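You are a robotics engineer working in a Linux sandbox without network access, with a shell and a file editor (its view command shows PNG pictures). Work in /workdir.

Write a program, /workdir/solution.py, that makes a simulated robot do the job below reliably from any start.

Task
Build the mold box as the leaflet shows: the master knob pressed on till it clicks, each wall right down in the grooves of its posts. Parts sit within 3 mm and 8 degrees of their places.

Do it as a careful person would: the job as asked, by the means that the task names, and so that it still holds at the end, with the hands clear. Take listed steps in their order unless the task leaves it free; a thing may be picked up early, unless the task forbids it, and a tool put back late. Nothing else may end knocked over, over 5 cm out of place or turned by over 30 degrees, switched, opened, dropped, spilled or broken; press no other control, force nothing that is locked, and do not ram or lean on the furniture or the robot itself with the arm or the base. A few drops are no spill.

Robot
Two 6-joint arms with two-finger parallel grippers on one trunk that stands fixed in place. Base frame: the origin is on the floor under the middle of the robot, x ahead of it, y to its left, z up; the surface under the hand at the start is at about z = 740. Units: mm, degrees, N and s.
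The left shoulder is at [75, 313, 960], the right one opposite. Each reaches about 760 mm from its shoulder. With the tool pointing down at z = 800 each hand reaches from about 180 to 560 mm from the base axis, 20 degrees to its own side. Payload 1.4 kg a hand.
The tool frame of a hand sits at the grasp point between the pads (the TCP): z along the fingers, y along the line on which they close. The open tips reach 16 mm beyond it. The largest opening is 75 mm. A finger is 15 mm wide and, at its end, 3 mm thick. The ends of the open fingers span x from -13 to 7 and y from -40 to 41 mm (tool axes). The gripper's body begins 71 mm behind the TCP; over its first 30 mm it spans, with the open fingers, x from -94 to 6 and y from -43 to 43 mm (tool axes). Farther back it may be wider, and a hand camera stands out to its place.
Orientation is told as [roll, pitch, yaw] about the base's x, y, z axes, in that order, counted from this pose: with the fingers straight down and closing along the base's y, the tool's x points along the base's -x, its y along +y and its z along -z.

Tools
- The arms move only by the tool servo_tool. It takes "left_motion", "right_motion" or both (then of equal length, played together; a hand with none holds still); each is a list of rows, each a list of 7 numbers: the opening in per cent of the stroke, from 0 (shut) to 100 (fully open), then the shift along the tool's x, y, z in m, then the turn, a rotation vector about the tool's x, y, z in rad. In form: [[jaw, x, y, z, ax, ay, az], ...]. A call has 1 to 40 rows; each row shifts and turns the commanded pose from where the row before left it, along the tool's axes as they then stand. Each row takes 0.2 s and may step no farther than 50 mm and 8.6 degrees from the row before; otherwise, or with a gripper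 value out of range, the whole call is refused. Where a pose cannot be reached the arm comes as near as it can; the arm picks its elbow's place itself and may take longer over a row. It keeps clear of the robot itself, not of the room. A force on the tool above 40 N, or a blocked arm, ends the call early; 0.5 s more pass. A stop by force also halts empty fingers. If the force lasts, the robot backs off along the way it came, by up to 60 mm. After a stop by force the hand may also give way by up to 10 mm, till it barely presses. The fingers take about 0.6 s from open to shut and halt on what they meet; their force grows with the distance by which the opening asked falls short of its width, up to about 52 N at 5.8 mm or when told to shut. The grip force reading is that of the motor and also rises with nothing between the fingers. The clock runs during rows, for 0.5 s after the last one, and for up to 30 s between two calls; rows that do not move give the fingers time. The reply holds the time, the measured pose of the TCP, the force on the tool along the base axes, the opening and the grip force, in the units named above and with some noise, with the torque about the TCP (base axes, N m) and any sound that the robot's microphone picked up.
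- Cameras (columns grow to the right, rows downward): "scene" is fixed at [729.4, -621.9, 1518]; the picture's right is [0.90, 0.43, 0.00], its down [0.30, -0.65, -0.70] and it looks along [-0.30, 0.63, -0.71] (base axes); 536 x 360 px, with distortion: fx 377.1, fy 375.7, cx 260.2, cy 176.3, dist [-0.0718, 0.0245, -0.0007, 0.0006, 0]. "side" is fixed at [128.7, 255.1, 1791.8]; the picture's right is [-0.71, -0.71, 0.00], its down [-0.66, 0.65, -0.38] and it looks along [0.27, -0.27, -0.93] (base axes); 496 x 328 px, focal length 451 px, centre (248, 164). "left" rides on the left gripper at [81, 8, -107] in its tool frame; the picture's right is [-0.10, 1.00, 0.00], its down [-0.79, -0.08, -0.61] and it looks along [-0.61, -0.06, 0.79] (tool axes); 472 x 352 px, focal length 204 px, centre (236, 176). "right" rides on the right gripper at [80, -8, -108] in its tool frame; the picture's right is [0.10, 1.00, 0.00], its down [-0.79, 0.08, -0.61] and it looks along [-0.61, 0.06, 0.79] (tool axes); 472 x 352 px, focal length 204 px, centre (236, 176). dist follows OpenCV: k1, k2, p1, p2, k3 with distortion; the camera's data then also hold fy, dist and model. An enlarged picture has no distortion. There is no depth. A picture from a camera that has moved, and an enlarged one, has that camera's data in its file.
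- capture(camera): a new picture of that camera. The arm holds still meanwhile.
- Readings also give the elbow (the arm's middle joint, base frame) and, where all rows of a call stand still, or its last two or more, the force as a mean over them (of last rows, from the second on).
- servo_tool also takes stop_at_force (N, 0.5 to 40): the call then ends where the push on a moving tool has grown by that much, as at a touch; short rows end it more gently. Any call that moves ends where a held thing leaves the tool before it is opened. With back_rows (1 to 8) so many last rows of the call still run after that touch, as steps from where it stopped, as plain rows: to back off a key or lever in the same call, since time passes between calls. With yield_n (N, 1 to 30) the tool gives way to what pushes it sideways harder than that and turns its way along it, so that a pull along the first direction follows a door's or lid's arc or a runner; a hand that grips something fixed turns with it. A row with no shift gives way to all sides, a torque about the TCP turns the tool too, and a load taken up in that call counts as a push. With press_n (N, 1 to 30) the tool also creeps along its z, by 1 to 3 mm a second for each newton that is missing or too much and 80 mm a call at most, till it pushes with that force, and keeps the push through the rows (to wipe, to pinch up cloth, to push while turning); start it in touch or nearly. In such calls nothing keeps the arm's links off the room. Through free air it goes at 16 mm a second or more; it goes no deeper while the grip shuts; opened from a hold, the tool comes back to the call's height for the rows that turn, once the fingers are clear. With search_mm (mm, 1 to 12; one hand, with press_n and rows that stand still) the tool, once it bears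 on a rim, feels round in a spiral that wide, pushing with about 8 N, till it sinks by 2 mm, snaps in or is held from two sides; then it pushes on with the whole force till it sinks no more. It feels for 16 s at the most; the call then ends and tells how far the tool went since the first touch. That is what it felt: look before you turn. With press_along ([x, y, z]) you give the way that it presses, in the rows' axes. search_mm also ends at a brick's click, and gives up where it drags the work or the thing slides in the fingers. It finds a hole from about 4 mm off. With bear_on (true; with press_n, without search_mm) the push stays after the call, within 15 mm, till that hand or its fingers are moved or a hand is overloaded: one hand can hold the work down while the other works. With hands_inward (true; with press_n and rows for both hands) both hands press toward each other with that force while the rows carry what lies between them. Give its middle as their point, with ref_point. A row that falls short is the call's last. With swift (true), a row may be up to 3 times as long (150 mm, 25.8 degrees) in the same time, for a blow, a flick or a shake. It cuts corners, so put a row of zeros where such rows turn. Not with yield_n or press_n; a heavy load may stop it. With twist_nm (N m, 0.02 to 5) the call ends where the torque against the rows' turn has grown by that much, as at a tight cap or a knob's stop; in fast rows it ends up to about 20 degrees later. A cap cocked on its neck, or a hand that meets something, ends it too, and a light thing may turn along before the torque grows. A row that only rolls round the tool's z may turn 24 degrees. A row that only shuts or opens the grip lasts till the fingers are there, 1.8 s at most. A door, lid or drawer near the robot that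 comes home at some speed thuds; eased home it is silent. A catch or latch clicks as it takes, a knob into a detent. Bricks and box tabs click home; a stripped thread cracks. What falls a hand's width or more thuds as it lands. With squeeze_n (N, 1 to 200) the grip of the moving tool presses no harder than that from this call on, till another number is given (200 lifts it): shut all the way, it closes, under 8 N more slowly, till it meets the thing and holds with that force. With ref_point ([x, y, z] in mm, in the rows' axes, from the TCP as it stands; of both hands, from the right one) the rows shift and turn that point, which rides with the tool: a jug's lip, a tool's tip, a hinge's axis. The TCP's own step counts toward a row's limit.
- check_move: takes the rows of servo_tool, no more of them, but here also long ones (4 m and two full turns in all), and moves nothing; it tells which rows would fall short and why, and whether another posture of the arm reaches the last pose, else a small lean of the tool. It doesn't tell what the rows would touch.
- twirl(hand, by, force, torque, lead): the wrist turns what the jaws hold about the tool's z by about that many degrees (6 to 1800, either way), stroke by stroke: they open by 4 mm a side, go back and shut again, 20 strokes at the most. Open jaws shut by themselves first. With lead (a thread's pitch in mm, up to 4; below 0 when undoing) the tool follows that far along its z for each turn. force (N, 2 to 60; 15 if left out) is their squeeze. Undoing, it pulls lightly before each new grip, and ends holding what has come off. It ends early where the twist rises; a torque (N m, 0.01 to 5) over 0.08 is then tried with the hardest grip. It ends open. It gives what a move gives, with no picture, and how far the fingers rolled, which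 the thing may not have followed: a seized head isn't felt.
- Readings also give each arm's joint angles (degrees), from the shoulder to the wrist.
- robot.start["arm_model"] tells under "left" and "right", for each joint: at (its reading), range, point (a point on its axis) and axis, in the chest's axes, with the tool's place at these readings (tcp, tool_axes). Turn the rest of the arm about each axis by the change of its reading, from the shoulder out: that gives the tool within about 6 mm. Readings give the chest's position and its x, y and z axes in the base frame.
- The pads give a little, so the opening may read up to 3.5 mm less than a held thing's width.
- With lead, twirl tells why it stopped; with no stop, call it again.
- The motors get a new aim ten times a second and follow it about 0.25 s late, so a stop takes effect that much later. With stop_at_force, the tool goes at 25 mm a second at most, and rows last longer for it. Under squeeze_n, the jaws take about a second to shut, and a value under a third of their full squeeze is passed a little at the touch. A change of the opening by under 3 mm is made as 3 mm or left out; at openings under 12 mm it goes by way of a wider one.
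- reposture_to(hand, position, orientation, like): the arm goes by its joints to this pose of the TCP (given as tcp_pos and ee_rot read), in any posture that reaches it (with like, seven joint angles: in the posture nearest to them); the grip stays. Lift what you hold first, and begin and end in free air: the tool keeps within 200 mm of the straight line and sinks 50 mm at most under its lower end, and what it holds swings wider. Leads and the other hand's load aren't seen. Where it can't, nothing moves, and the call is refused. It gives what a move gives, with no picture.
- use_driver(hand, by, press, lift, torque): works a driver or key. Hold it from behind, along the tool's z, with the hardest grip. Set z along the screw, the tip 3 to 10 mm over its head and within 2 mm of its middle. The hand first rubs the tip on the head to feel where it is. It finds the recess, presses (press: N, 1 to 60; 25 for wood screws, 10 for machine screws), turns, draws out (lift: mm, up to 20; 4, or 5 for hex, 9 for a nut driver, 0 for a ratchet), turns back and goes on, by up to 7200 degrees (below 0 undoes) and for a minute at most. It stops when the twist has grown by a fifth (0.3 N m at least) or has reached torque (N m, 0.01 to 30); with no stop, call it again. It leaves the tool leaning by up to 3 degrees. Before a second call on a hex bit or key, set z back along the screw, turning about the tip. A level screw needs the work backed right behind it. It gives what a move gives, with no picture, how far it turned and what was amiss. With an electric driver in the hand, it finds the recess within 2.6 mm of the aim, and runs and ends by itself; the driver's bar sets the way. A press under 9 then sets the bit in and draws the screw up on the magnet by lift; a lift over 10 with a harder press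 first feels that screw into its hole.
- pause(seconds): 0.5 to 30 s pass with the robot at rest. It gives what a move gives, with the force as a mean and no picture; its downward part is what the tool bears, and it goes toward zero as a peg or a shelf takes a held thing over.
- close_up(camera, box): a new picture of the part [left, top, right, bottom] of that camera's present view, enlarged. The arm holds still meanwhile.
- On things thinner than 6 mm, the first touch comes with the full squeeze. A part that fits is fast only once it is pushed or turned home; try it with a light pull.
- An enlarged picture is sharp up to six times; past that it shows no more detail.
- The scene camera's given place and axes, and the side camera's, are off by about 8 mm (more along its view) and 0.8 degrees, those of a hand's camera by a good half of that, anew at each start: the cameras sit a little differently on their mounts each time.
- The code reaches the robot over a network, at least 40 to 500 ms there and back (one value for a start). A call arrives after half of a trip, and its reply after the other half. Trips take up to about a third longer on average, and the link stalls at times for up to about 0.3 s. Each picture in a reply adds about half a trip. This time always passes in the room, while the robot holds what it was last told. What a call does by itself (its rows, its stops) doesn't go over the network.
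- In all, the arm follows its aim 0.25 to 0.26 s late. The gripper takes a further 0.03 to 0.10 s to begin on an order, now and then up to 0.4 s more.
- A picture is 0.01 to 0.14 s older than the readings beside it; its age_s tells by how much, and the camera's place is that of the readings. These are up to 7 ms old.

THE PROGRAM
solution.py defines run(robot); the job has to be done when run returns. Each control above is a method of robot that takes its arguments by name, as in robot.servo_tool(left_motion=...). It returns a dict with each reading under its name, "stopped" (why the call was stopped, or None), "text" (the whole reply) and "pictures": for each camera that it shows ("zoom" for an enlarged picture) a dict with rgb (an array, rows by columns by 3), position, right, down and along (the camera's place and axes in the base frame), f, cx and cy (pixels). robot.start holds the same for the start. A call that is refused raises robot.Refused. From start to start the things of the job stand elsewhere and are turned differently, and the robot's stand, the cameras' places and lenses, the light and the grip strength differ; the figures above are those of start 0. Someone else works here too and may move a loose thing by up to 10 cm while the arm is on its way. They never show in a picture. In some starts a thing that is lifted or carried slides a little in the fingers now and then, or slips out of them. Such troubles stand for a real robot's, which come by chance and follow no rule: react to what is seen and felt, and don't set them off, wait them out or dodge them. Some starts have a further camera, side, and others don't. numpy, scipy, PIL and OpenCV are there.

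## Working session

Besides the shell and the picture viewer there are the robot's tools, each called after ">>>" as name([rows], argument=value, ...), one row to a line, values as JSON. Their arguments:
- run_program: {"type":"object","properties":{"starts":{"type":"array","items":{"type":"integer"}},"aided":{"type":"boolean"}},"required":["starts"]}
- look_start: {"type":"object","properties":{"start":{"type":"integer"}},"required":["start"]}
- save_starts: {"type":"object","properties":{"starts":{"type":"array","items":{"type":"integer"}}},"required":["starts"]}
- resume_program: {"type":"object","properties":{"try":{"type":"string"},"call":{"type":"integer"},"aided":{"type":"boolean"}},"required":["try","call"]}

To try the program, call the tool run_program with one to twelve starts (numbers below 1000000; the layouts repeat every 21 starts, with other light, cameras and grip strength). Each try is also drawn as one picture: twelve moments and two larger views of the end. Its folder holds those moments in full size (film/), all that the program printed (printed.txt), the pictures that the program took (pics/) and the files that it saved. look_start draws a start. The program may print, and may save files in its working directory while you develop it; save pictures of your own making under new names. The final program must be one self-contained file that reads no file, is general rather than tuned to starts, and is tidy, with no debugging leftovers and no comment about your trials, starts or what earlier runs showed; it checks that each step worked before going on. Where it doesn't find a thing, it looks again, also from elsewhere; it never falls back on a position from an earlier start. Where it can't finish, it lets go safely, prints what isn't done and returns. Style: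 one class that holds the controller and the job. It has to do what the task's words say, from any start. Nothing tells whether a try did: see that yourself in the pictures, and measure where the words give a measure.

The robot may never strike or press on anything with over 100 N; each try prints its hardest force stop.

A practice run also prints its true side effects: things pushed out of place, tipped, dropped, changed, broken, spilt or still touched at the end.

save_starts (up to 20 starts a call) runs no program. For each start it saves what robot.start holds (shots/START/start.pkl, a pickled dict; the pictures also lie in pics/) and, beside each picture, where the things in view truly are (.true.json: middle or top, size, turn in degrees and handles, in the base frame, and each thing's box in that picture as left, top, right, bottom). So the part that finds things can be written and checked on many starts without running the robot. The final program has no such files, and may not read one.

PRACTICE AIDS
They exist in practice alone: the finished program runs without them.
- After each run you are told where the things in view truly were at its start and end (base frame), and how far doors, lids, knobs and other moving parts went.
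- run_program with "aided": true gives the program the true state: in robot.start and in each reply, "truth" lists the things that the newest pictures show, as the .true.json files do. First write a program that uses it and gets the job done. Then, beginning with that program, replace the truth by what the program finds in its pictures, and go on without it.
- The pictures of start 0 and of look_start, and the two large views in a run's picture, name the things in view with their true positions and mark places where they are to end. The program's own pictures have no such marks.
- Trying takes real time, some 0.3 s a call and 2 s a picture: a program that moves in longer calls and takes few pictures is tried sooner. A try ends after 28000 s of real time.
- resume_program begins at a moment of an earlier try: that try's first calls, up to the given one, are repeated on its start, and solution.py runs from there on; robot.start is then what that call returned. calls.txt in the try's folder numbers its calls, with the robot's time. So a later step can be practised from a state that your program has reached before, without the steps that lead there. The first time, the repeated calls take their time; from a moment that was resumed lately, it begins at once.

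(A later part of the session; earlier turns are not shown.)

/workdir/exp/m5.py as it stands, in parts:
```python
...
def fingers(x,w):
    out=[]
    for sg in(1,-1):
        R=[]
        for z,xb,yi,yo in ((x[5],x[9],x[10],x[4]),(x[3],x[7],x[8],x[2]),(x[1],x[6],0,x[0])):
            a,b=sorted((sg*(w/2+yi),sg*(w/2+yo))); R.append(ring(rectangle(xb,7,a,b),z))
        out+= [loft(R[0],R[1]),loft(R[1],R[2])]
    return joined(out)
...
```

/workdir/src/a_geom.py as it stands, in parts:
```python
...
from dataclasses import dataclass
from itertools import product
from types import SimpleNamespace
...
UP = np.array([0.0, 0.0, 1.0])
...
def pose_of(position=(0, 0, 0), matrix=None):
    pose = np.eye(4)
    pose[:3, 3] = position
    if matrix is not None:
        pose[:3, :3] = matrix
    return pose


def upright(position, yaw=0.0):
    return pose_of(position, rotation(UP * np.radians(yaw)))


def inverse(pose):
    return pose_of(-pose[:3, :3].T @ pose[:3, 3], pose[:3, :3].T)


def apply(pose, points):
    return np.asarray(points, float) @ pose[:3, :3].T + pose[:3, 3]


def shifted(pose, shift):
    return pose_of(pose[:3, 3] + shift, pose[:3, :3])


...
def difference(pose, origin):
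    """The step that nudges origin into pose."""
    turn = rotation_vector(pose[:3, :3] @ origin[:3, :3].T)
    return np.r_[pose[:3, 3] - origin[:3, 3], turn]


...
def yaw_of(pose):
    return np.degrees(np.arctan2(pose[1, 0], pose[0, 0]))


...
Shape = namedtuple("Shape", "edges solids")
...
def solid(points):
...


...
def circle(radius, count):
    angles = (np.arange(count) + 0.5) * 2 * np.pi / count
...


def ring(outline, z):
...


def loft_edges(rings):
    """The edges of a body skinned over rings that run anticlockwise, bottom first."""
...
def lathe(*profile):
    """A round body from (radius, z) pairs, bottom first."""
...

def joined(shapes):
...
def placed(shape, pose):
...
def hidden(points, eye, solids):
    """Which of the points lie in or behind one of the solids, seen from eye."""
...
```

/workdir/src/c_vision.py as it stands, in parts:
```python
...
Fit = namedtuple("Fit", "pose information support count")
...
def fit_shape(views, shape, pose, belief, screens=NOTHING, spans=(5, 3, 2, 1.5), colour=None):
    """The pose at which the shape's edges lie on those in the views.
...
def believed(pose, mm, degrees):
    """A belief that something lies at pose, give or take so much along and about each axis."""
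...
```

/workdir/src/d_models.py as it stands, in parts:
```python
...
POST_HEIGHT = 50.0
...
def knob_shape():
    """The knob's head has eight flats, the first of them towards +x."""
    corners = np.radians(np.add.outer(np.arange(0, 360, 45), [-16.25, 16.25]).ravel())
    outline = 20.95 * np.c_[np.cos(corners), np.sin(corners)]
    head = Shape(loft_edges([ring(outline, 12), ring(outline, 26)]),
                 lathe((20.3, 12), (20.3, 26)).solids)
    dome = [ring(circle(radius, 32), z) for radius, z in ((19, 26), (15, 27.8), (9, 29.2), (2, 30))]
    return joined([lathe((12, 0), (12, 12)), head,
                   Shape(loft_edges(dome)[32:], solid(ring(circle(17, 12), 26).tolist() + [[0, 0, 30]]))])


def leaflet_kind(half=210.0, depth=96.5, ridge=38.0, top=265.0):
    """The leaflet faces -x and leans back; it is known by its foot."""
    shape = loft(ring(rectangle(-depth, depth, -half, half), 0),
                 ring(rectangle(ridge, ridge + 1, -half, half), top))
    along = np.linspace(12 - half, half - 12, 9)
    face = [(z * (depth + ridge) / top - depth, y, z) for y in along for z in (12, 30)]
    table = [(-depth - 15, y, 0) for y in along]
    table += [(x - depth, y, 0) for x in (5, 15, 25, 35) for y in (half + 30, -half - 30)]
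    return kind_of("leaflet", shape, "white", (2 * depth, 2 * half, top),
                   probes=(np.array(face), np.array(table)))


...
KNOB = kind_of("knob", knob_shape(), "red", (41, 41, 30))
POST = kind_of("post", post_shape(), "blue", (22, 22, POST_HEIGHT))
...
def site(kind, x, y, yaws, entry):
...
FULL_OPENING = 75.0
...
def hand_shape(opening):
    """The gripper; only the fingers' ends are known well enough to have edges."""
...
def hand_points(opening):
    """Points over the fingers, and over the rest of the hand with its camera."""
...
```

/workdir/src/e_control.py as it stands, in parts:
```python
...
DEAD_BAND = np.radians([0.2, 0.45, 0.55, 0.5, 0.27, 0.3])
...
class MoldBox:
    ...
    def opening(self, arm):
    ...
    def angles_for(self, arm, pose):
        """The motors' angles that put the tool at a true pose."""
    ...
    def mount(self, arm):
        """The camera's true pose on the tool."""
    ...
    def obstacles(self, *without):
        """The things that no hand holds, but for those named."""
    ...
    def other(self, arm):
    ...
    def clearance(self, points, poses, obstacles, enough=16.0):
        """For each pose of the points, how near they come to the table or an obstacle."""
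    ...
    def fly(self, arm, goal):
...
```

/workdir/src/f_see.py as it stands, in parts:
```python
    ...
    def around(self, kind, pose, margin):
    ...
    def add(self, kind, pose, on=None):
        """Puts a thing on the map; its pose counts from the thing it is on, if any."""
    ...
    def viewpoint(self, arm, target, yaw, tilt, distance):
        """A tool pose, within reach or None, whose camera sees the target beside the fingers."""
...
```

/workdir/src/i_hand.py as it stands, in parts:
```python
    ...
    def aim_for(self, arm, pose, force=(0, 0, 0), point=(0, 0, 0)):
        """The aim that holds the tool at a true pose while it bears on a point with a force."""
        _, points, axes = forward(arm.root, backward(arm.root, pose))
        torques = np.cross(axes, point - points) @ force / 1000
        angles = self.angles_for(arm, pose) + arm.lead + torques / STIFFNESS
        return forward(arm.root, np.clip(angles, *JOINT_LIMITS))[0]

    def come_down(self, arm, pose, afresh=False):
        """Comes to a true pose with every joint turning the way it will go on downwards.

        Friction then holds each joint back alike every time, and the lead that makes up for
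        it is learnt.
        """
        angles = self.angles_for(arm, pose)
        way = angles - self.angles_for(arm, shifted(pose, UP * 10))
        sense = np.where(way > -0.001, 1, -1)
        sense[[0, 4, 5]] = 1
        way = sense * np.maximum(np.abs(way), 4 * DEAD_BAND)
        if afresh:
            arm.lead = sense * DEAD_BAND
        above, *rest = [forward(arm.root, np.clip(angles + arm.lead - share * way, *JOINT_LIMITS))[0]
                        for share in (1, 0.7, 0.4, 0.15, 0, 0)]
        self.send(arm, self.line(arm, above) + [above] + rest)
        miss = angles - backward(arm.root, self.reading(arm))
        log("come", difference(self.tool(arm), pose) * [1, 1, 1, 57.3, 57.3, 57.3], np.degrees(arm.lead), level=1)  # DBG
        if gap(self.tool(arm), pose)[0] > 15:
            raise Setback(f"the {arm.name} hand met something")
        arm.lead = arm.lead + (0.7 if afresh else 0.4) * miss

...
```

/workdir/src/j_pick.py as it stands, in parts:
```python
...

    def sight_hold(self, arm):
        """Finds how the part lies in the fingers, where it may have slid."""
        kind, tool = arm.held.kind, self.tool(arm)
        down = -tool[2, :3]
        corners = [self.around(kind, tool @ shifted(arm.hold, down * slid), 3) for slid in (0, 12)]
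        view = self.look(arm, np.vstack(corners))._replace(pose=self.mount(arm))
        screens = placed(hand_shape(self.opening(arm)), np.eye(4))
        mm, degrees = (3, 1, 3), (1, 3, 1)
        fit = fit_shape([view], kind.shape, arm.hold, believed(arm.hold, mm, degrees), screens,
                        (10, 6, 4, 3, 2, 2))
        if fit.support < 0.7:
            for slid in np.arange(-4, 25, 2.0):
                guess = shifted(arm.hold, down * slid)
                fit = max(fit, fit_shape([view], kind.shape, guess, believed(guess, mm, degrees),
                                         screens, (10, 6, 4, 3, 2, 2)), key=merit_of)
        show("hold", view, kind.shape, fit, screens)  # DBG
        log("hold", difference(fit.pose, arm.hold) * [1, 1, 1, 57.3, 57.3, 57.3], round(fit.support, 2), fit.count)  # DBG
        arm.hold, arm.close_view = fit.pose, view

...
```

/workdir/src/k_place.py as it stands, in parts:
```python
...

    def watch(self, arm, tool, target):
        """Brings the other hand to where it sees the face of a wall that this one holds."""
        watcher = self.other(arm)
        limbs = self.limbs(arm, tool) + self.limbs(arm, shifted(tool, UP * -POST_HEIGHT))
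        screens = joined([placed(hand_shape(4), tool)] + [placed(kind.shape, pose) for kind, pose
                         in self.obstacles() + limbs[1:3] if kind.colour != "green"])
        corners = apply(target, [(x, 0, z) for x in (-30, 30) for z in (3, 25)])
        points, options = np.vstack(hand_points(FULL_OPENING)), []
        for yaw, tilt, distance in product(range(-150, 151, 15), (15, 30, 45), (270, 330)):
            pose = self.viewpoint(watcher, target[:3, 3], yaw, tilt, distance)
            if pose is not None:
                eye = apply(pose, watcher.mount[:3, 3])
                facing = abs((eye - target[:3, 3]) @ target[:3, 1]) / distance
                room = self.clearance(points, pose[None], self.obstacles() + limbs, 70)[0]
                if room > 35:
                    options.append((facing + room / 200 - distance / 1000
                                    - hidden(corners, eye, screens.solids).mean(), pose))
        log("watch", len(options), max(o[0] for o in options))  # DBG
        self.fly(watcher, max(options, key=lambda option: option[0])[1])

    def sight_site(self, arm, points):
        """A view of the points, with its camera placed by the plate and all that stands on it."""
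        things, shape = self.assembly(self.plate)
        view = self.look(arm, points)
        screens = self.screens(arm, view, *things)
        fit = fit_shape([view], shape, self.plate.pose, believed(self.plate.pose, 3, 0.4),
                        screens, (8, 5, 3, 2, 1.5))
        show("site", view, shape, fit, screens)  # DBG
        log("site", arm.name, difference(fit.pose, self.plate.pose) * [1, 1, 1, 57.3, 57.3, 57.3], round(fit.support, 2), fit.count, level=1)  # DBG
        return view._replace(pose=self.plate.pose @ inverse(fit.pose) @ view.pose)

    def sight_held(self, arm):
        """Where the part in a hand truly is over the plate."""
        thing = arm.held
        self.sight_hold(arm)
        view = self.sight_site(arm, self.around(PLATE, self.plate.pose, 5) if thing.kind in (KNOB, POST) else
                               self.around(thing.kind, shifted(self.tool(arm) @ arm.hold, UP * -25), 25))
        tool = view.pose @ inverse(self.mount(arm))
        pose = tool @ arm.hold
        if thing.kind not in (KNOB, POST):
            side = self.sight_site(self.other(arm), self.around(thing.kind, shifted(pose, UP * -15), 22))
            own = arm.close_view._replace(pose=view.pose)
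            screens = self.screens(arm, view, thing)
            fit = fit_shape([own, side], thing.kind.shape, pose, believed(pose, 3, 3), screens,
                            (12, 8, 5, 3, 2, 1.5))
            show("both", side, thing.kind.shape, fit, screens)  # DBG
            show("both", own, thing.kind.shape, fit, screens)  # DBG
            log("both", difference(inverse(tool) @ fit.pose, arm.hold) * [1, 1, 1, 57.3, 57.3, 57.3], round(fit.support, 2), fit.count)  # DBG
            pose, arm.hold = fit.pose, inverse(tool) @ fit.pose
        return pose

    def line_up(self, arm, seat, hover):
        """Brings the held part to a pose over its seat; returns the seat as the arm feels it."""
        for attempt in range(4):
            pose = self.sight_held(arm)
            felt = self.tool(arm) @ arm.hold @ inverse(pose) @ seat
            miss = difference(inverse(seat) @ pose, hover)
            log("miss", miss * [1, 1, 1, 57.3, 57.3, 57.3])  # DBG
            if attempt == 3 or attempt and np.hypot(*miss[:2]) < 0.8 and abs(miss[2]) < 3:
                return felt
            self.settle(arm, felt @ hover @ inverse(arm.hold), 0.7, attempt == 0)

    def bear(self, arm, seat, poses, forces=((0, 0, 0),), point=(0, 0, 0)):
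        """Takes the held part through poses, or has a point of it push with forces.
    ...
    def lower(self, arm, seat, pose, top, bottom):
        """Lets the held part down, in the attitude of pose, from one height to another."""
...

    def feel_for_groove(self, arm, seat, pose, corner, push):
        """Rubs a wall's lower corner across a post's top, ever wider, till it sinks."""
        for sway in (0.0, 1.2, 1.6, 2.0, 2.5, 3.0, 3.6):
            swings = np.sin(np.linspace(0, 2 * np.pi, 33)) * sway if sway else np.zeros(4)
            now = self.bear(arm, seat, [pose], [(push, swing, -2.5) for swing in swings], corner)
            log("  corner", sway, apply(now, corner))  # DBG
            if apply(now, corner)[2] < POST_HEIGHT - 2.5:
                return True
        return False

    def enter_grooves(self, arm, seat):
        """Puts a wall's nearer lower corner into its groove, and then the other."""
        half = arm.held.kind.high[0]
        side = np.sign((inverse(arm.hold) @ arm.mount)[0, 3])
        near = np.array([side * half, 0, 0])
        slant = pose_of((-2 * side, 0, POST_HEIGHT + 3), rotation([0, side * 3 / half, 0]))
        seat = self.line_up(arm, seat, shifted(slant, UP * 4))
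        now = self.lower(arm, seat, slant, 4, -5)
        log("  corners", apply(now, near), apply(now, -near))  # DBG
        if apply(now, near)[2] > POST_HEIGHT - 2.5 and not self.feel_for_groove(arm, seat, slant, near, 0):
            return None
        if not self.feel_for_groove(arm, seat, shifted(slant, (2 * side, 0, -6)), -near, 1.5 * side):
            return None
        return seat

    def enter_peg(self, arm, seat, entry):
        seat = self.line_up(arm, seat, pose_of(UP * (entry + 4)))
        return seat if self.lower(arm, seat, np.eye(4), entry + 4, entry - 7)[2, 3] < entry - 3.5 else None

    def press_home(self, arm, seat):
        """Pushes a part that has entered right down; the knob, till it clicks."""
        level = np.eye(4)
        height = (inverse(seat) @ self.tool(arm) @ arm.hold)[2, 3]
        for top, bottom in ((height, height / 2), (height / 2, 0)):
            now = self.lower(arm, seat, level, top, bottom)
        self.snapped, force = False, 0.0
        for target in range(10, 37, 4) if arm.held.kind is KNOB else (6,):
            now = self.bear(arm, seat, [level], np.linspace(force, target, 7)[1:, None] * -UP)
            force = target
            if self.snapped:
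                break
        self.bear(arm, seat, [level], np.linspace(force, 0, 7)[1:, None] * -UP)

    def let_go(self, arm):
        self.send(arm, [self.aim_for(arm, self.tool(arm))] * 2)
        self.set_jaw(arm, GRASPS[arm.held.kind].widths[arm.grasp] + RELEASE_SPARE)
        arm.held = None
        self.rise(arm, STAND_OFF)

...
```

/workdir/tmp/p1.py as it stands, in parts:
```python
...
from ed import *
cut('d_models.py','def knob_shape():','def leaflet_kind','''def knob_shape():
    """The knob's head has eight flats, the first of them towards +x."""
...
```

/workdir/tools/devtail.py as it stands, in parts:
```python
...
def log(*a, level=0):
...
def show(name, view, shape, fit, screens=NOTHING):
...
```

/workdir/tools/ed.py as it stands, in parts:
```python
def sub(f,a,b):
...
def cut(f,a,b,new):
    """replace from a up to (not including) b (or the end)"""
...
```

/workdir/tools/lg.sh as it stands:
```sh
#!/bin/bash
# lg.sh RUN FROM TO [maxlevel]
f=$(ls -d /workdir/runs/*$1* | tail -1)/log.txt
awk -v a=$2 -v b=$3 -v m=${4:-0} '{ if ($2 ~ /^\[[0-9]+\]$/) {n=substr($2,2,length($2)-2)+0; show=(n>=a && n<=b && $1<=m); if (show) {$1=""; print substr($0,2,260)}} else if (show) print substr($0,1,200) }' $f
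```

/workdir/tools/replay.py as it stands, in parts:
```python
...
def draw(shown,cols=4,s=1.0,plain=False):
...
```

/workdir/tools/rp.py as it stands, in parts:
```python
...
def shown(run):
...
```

View /workdir/tmp/a.png

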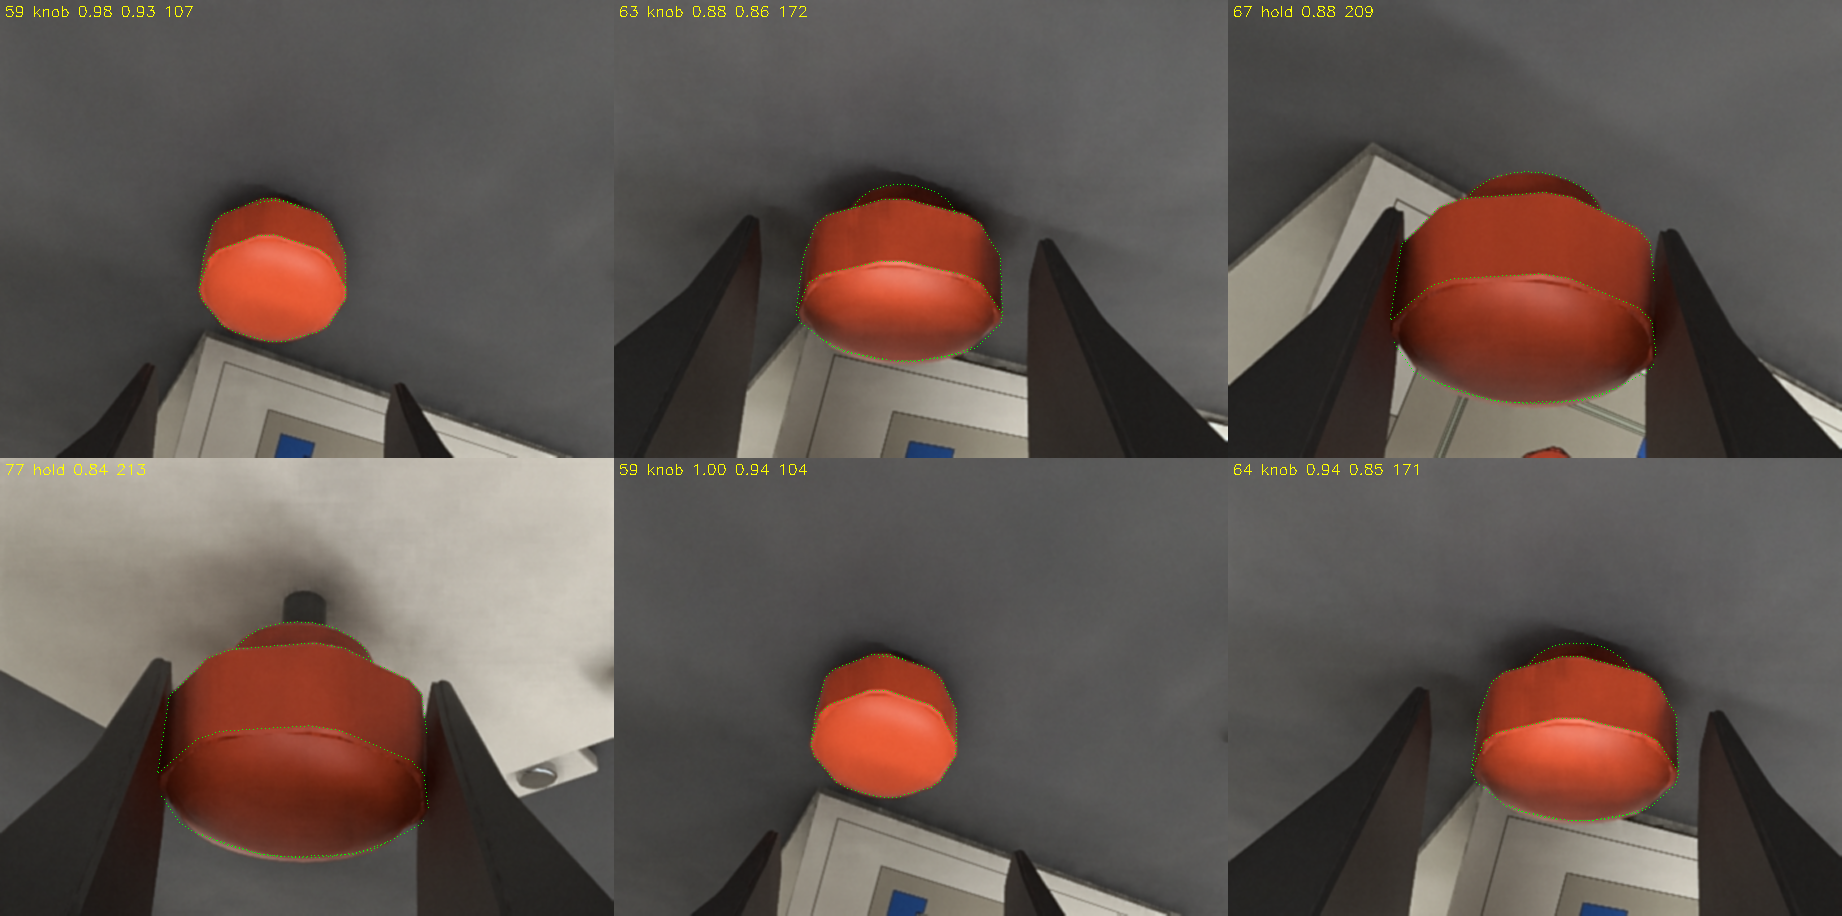

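```bash
cd /workdir && python3 - <<'E'
import sys; sys.path.insert(0,'tools')
from ed import *
cut('d_models.py','    corners = np.radians(np.add.outer','def leaflet_kind','''    corners = np.radians(np.add.outer(np.arange(0, 360, 45), [-16.8, 16.8]).ravel())
    outline = 20.9 * np.c_[np.cos(corners), np.sin(corners)]
    head = Shape(loft_edges([ring(outline, 11.5), ring(outline, 25.3)]),
                 lathe((20.2, 11.5), (20.2, 25.3)).solids)
    rings = [ring(circle(20.1 * np.cos(angle), 32), 25.3 + 3 * np.sin(angle))
             for angle in np.radians([0, 20, 35, 50, 65, 84])]
    dome = Shape(loft_edges(rings)[32:], solid(np.vstack([ring(circle(19, 12), 25.3), 28.3 * UP])))
    return joined([lathe((11.5, 0), (11.5, 11.5)), head, dome])


''')
cut('i_hand.py','        angles = self.angles_for(arm, pose)\n        way = angles - self','        above, *rest','''        angles = self.angles_for(arm, pose)
        way = angles - self.angles_for(arm, shifted(pose, UP * 15))
        way[[0, 4, 5]] = 4 * DEAD_BAND[[0, 4, 5]]
        if afresh:
            arm.lead = np.clip(way / 3, -DEAD_BAND, DEAD_BAND)
''')
sub('i_hand.py','(0.7 if afresh else 0.4)','(0.6 if afresh else 0.35)')
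cut('j_pick.py','        fit = fit_shape([view], kind.shape, arm.hold, believed','        show("hold"','''        fit = self.fit_held(arm, [view], arm.hold, down, screens)
''')
sub('j_pick.py','''        mm, degrees = (3, 1, 3), (1, 3, 1)
''','')
sub('j_pick.py','arm.hold, arm.close_view = fit.pose, view','arm.hold = fit.pose')
sub('j_pick.py','    def sight_hold(','''    def fit_held(self, arm, views, pose, down, screens):
        """Fits the part in a hand, which may have slid down or turned in the fingers."""
        kind = arm.held.kind
        turns = (0, 15, -15) if kind is KNOB else (0,)
        best = Fit(pose, np.zeros((6, 6)), 0.0, 0)
        for slid in (0, 2, -2, 4, 6, 8, 10, 12, 15, 18, 21, 24):
            for turn in turns:
                guess = shifted(pose, down * slid) @ upright((0, 0, 0), turn)
                fit = fit_shape(views, kind.shape, guess, believed(guess, 3, 3), screens,
                                (10, 6, 4, 3, 2, 2))
                best = max(best, fit, key=lambda fit: fit.support * (fit.count > 40))
            if best.support > 0.8:
                break
        return best

    def sight_hold(''')
cut('k_place.py','    def watch(','    def sight_site','''    def watch(self, arm, seat, entry):
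        """Brings the other hand to where it sees a part's entry from the side."""
        watcher, kind = self.other(arm), arm.held.kind
        target = shifted(seat, UP * entry)
        tool = target @ inverse(arm.hold)
        limbs = [limb for z in (0, 40, -entry) for limb in self.limbs(arm, shifted(tool, UP * z))]
        screens = joined([placed(hand_shape(self.opening(arm)), tool)]
                         + [placed(thing.shape, pose) for thing, pose in self.obstacles() + limbs[1:3]
                            if thing.colour != "green"])
        corners = apply(target, [(x * kind.high[0], 0, z) for x in (-0.8, 0.8) for z in (2, 15)])
        points, options = np.vstack(hand_points(FULL_OPENING)), []
        for yaw, tilt, distance in product(range(-150, 151, 15), (15, 30, 45), (270, 330)):
            pose = self.viewpoint(watcher, target[:3, 3], yaw, tilt, distance)
            if pose is not None:
                eye = apply(pose, watcher.mount[:3, 3])
                facing = abs((eye - target[:3, 3]) @ tool[:3, 1]) / distance
                room = self.clearance(points, pose[None], self.obstacles() + limbs, 70)[0]
                if room > 35:
                    options.append((facing + room / 200 - distance / 1000
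                                    - hidden(corners, eye, screens.solids).mean(), pose))
        log("watch", len(options), max(o[0] for o in options))  # DBG
        self.fly(watcher, max(options, key=lambda option: option[0])[1])

''')
cut('k_place.py','    def sight_held(','    def line_up','''    def sight_held(self, arm):
        """Where the part in a hand truly is over the plate, as both hands see it."""
        thing = arm.held
        pose = self.tool(arm) @ arm.hold
        points = self.around(thing.kind, shifted(pose, UP * -15), 25)
        views = [self.sight_site(hand, points) for hand in (arm, self.other(arm))]
        tool = views[0].pose @ inverse(self.mount(arm))
        screens = self.screens(arm, views[0], thing)
        fit = self.fit_held(arm, views, tool @ arm.hold, -UP, screens)
        for view in views: show("both", view, thing.kind.shape, fit, screens)  # DBG
        log("both", difference(inverse(tool) @ fit.pose, arm.hold) * [1, 1, 1, 57.3, 57.3, 57.3], round(fit.support, 2), fit.count)  # DBG
        arm.hold = inverse(tool) @ fit.pose
        return fit.pose

''')
sub('k_place.py','''            pose = self.sight_held(arm)
            felt =''','''            pose = self.sight_held(arm)
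            if arm.held.kind is KNOB:
                seat = upright(seat[:3, 3], yaw_of(pose))
            felt =''')
cut('k_place.py','    def feel_for_groove','    def enter_grooves','''    def feel_for(self, arm, seat, pose, point, entry, ways, push=(0, 0, -2.5)):
        """Rubs a point of the held part to and fro on a rim, ever harder, till it sinks."""
        swings = np.sin(np.linspace(0, 2 * np.pi, 33))[:, None]
        for sway, way in zip((0.0, 1.2, 1.6, 2.0, 2.5, 3.0, 3.6), cycle(ways)):
            now = self.bear(arm, seat, [pose], push + swings[::1 if sway else 8] * way * sway, point)
            log("  point", sway, apply(now, point))  # DBG
            if apply(now, point)[2] < entry - 3:
                return True
        return False

''')
sub('a_geom.py','from itertools import product','from itertools import cycle, product')
sub('k_place.py','''        if apply(now, near)[2] > POST_HEIGHT - 2.5 and not self.feel_for_groove(arm, seat, slant, near, 0):
            return None
        if not self.feel_for_groove(arm, seat, shifted(slant, (2 * side, 0, -6)), -near, 1.5 * side):
            return None
''','''        across = [(0, 1, 0)]
        if apply(now, near)[2] > POST_HEIGHT - 3 and not self.feel_for(arm, seat, slant, near, POST_HEIGHT, across):
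            return None
        if not self.feel_for(arm, seat, shifted(slant, (2 * side, 0, -6)), -near, POST_HEIGHT, across, (1.5 * side, 0, -2.5)):
            return None
''')
sub('k_place.py','''        return seat if self.lower(arm, seat, np.eye(4), entry + 4, entry - 7)[2, 3] < entry - 3.5 else None
''','''        now = self.lower(arm, seat, np.eye(4), entry + 4, entry - 7)
        ways = [(1, 0, 0), (0, 1, 0), (0.7, 0.7, 0), (0.7, -0.7, 0)]
        if now[2, 3] < entry - 4 or self.feel_for(arm, seat, pose_of(UP * entry), (0, 0, 0), entry - 1, ways):
            return seat
        return None
''')
cut('k_place.py','        self.snapped, force = False','    def let_go','''        outward = (seat[:3, 3] - arm.root[:3, 3]) * [1, 1, 0]
        way = seat[:3, :3].T @ (0.4 * outward / np.linalg.norm(outward) - UP)
        self.snapped, force = False, 0.0
        for target in range(12, 37, 3) if arm.held.kind is KNOB else (6,):
            now = self.bear(arm, seat, [level], np.linspace(force, target, 5)[1:, None] * way)
            force = target
            if self.snapped:
                break
        self.bear(arm, seat, [level], np.linspace(force, 0, 7)[1:, None] * way)

''')
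sub('k_place.py','''            if thing.kind not in (KNOB, POST):
                self.watch(arm, shifted(seat @ inverse(arm.hold), UP * site.entry), shifted(seat, UP * site.entry))
''','''            self.watch(arm, seat, site.entry)
''')
E
python3 tools/build.py resume=021:56
```

```text
1619 lines
```

>>> resume_program(try="021_start0", call=56)

```text
start 0: the program ran to its end; ended at 822 s after 336 calls; force stops 0; side effects: none; picture: runs/022_start0/film.png
truly, at the start (base frame, mm): corner post middle [370.0, -3.0, 765.0], turned 109.0 degrees; corner post middle [462.0, -73.0, 765.0], turned -79.0 degrees; corner post middle [415.0, -132.0, 765.0], turned 91.0 degrees; corner post middle [613.0, -291.0, 765.0], turned 82.0 degrees; long mold wall middle [367.0, 267.0, 769.0], turned -72.0 degrees; short mold wall middle [409.0, 281.0, 769.0], turned -72.0 degrees; long mold wall middle [451.0, 294.0, 769.0], turned -72.0 degrees; short mold wall middle [493.0, 307.0, 769.0], turned -72.0 degrees; master knob middle [618.0, -132.0, 755.0], turned 66.0 degrees; wall holder middle [430.0, 287.0, 748.0], turned -72.0 degrees
truly, at the end (base frame, mm): corner post middle [559.0, -2.0, 777.0], turned 90.0 degrees; corner post middle [479.0, 102.0, 777.0], turned -89.0 degrees; corner post middle [559.0, 102.0, 777.0], turned -180.0 degrees; corner post middle [478.0, -2.0, 778.0], turned 0.0 degrees; long mold wall middle [488.0, 36.0, 769.0], turned -42.0 degrees; short mold wall middle [520.0, 102.0, 777.0], turned 0.0 degrees; long mold wall middle [559.0, 51.0, 777.0], turned -90.0 degrees; short mold wall middle [521.0, -2.0, 808.0], turned 1.0 degrees; master knob middle [519.0, 50.0, 767.0], turned 90.0 degrees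; leaflet middle [778.0, 65.0, 873.0], turned -94.0 degrees; wall holder middle [429.0, 287.0, 748.0], turned -72.0 degrees
```

```bash
cd /workdir && tools/lg.sh 022 0 400 0 | grep -v " hold \| site \|checkpoint\|  point 0.0" | cut -c1-150 | awk '/plan long/{p=1} p' | head -130
```

```text
[194] plan long wall 3.26 left 84
[197] part long wall [-0.46 -1.4 -1.88 0.3 -0.26 0. ] 0.82
[200] part long wall [ 0.43 0.58 2.97 0.05 -0.24 -0.01] 0.78
[202] grip 2.9 51.9 [-1.13 0.06 -0.93]
[205] watch 8 0.71
[208] both [-0.46 0.01 -1.19 0.23 1.22 -0.38] 0.8 273
[208] miss [-1.99 0.16 19.09 -0.4 4.78 -0.28]
[213] both [-0.18 0.04 0.05 -0.23 -0.1 0.24] 0.81 272
[213] miss [ 1.42 -0.99 1.08 0.15 -0.12 -0.2 ]
[218] both [ 0.08 0. 0.02 -0.02 0.17 0.09] 0.79 273
[218] miss [-0.06 -0.2 0.25 0.13 0.01 -0.09]
[219] bear [ 2. 0. 48.] (0, 0, 0) [ 2.3 2.4 53.21 0.68 -4.03 -0.05] [11.7, -2.9, 1.6]
[219] corners [-42.59 2.46 50.04] [47.19 2.35 56.37]
[220] bear [ 2. 0. 53.] [ 0. 0. -2.5] [ 2.88 0.33 51.56 0.05 -4.01 -0.05] [-3.2, 0.3, 0.5]
[220] point 0.0 [-42.01 0.37 48.42]
[221] bear [ 2. 0. 53.] [ 0. -0. -2.5] [-1.41 -1.12 42.61 -0.77 -3.09 0.33] [13.0, -3.2, -0.4]
[221] point 1.2 [-46.34 -1.39 40.19]
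[222] bear [ 0. 0. 47.] [-1.5 0. -2.5] [-2.86 -1.12 38.51 -0.62 -2.89 0.36] [3.4, -2.6, 0.0]
[222] point 0.0 [42.08 -0.83 40.78]
[223] bear [ 0. 0. 19.25] (0, 0, 0) [ 0.48 -0.03 25.3 -0.36 -0.7 0.02] [0.8, -0.1, 0.4]
[224] bear [0. 0. 0.] (0, 0, 0) [ 0.34 -0.43 5.34 -0.42 -0.4 -0.05] [-3.9, 1.4, 0.7]
[225] bear [0. 0. 0.] [ 1.07 2.1 -6.02] [ 0.43 -0. -0.18 0.04 -0.01 -0.07] [9.7, -1.2, 5.2]
[226] bear [0. 0. 0.] [ 0. 0. -0.] [ 0.96 -0.41 1.73 -0.12 -0.31 -0.1 ] [7.6, -2.2, -1.6]
[228] both [ 0.74 0.63 1.94 -0.82 -1.13 0.1 ] 0.74 53
[228] seated [-0.55 1.29 -0.85 0.7 -1.39 0.78]
[231] plan long wall 2.51 left 80
[234] part long wall [-1.03 -1.81 0.33 -0.15 0.09 0.12] 0.69
[237] part long wall [ 0.43 -0.43 0.48 -0.38 -0.12 -0.07] 0.83
[238] grip 2.9 52.3 [-0.73 1.29 -0.98]
[241] watch 5 0.67
[244] both [ 0.56 -0.94 -2.16 0.6 -2.89 -1.34] 0.49 242
[244] miss [-5.33 -1.44 21.06 -1.1 0.95 0.81]
[249] both [ 5.14 -0.95 14.09 0.11 0.56 0.53] 0.54 266
[249] miss [ 1.57 -1.32 -15.97 -0.12 0.69 -0.73]
[252] both [10.17 -1.03 22.42 -0.02 0.5 0.1 ] 0.57 272
[252] miss [ 0.15 -0.9 -24.76 -0.03 0.74 -0.22]
[257] both [ 1.46 -0.08 1.19 0. 0.02 -0.01] 0.42 337
[257] miss [-1.3 0.16 -2.34 -0.01 0.06 0.08]
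[258] bear [ 2. 0. 48.] (0, 0, 0) [ 1.84 1.04 49.55 0.27 -3.86 0.19] [-3.4, 0.6, -2.0]
[258] corners [-43.05 0.89 46.52] [46.74 1.18 52.58]
[259] bear [ 0. 0. 47.] [-1.5 0. -2.5] [-22.46 -7.84 35.77 -1.56 0.23 1.22] [0.1, -1.0, 1.3]
[259] point 0.0 [22.53 -6.88 35.58]
[260] bear [ 0. 0. 17.88] (0, 0, 0) [-0.43 1.99 20.31 0.38 -0.17 0.43] [0.2, -0.4, 0.6]
[261] bear [0. 0. 0.] (0, 0, 0) [-0.34 2.16 2.05 0.48 -0.17 0.46] [0.5, 0.1, 1.1]
[262] bear [0. 0. 0.] [ 1.21 2.06 -6. ] [ 5.54 14.84 -3.72 2.4 -0.82 0.39] [0.5, -0.2, 3.0]
[263] bear [0. 0. 0.] [ 0. 0. -0.] [ 2.54 11.47 -4.19 1.87 -0.31 0.17] [1.3, -0.8, -1.6]
[265] both [-2.05 -3.83 -2.15 4.23 0.16 -1.67] 0.76 138
[265] seated [ 2.71 9. -3.07 -3.02 -0.29 0.67]
[268] plan short wall 0.0 left 8
[271] part short wall [-1.39 -2.25 -0.33 -0.28 0.14 0.09] 0.87
[274] part short wall [ 1.03 0.52 1.31 -0.21 -0.11 0.04] 0.92
[276] grip 3.1 52.0 [-0.39 -0.15 -0.91]
[279] watch 4 0.77
[282] both [ 2.06 -0.07 0.63 0.01 3.02 0.61] 0.78 247
[282] miss [-4.14 -1.31 17.25 0.01 8.25 -1.08]
[286] both [-0.19 0.07 0.24 -0.12 -0.05 -0.07] 0.74 234
[286] miss [-1.11 -2.64 -0.23 0.04 0.16 -0.36]
[290] both [ 0.16 -0.06 -0.06 0.01 -0.04 -0.1 ] 0.79 233
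[290] miss [ 0.33 0.13 0.34 0.02 -0.1 0.22]
[291] bear [ 2. 0. 48.] (0, 0, 0) [ 2.13 0.62 48.77 0.03 -5.22 0.32] [4.4, -2.2, 0.2]
[291] corners [-30.73 0.44 45.77] [34.99 0.8 51.77]
[292] bear [ 0. 0. 47.] [-1.5 0. -2.5] [-2.53 -0.67 40.54 -0.24 -4.53 0.21] [4.3, -1.8, 2.1]
[292] point 0.0 [30.36 -0.54 43.14]
[293] bear [ 0. 0. 20.27] (0, 0, 0) [ 0.26 0.08 21.39 0.22 0.03 0.33] [0.2, -0.7, 0.9]
[294] bear [0. 0. 0.] (0, 0, 0) [ 0.01 -0.01 1.16 0.12 0.01 0.29] [0.4, 0.2, 1.0]
[295] bear [0. 0. 0.] [ 2.2 -0.94 -6. ] [ 0.64 -0.76 0.14 0.03 -0.18 0.36] [-4.5, 2.4, 5.5]
[296] bear [0. 0. 0.] [ 0. -0. -0.] [ 0.82 -0.66 1.53 0.03 -0.18 0.36] [7.4, -3.9, -0.3]
[298] both [ 1.59 -0.38 0.32 0.38 0.43 -0.08] 0.69 62
[298] seated [-0.46 -0.22 -0.21 -0.32 0.11 0.4 ]
[301] plan short wall 0.05 left 9
[304] part short wall [-1.27 -1.06 -1.06 -0.17 0.05 0.11] 0.93
[307] part short wall [ 0.04 -1.52 0.53 -0.45 -0.05 -0.12] 0.95
[309] grip 3.1 52.4 [-0.03 0.55 -0.56]
[312] watch 2 0.79
[315] both [-0.17 0.23 -2. -0.01 0.6 -0.3 ] 0.78 208
[315] miss [-4.96 -0.57 20.22 -0.45 6.08 -0.25]
[320] both [ 0.32 -0.09 -0.13 0.07 0.8 0.11] 0.71 220
[320] miss [-2.33 -1.24 -1.92 0.02 0.89 -0.46]
[325] both [ 0.1 -0. 0.01 0.03 0.08 -0.18] 0.73 222
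[325] miss [ 0.74 -0.06 1.66 -0.14 -0.27 0.36]
[326] bear [ 2. 0. 48.] (0, 0, 0) [ 2.83 0.33 49.19 0.12 -5.29 0.21] [-1.5, 0.9, 0.7]
[326] corners [-30.03 0.21 46.15] [35.69 0.44 52.23]
[327] bear [ 0. 0. 47.] [-1.5 0. -2.5] [-4.37 -0.68 40. -0.14 -4.1 -0.02] [2.0, -1.3, 0.7]
[327] point 0.0 [28.55 -0.69 42.36]
[328] bear [ 0. 0. 20.] (0, 0, 0) [ 1.65 -0.74 33.77 -0.1 -0.61 0.4 ] [0.8, -1.4, 3.8]
[329] bear [0. 0. 0.] (0, 0, 0) [ 1.91 -1.55 31.37 -0.28 -0.71 0.42] [3.3, -3.7, 10.8]
[330] bear [0. 0. 0.] [ 1.99 -1.34 -6. ] [ 1.59 -2.27 29.74 -0.63 -1. 0.34] [-0.1, -1.7, 16.2]
[331] bear [0. 0. 0.] [ 0. -0. -0.] [ 1.58 -1.92 30.84 -0.73 -1. 0.2 ] [-6.3, 3.7, 10.0]
[333] both [ 0.74 0.11 -0.8 -0.17 -1.28 0.13] 0.8 174
[333] seated [ 1.46 -1.46 33.07 -0.7 -1.46 0.28]
[336] cpu 37.45
```

View /workdir/runs/022_start0/film.png

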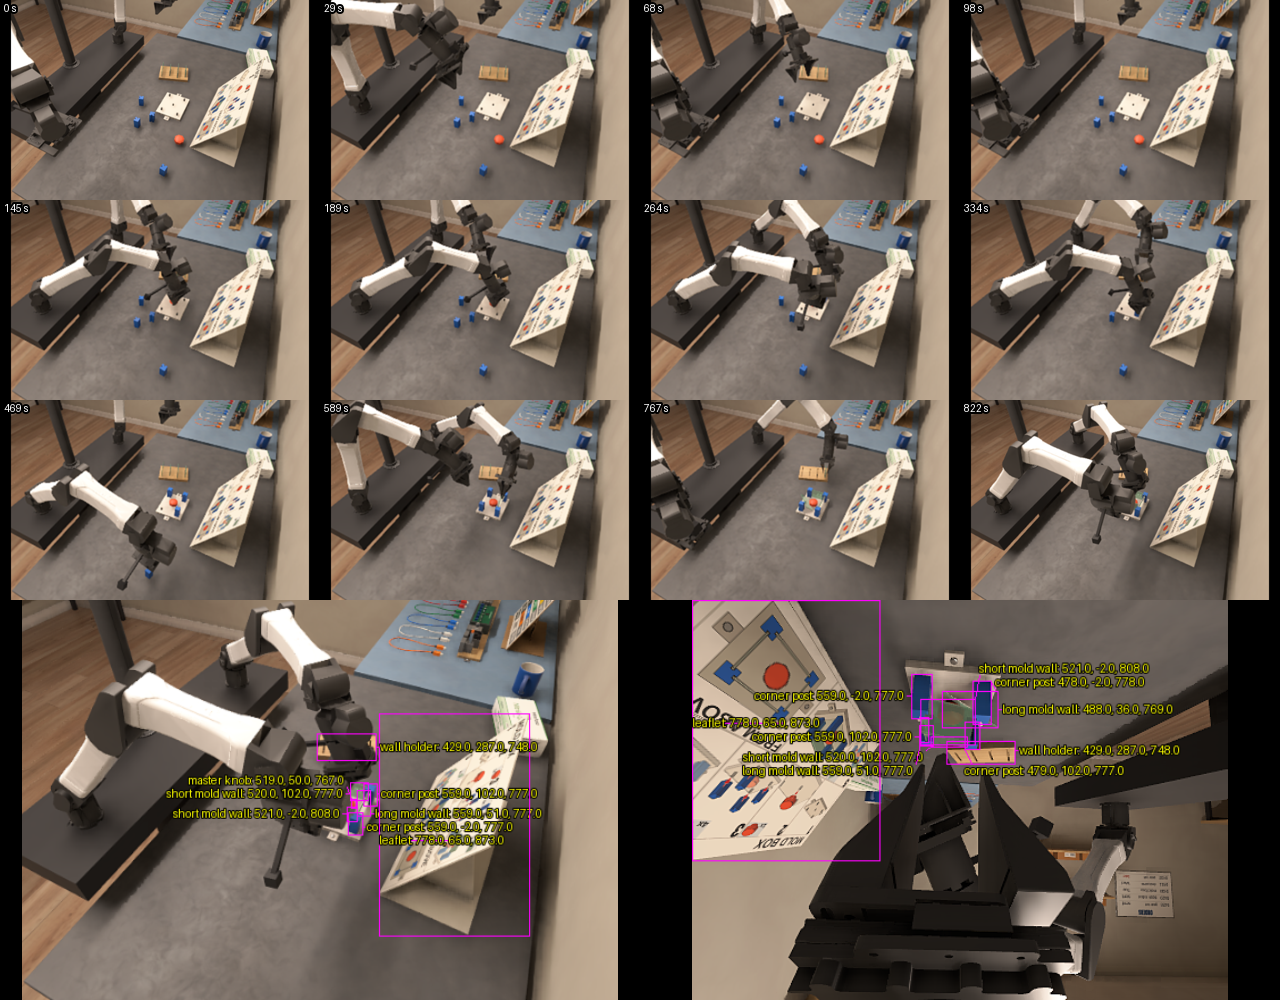

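```bash
cd /workdir && python3 - <<'E'
import sys; sys.path.insert(0,'/workdir/tools')
from rp import *
sh=shown('022')
draw([x for x in sh if x[0] in (204,208,240,244,252) and x[1]!='site' or x[0] in (243,244) and x[1]=='site'][:9],3,1.3)
E
```

```text
(no output)
```

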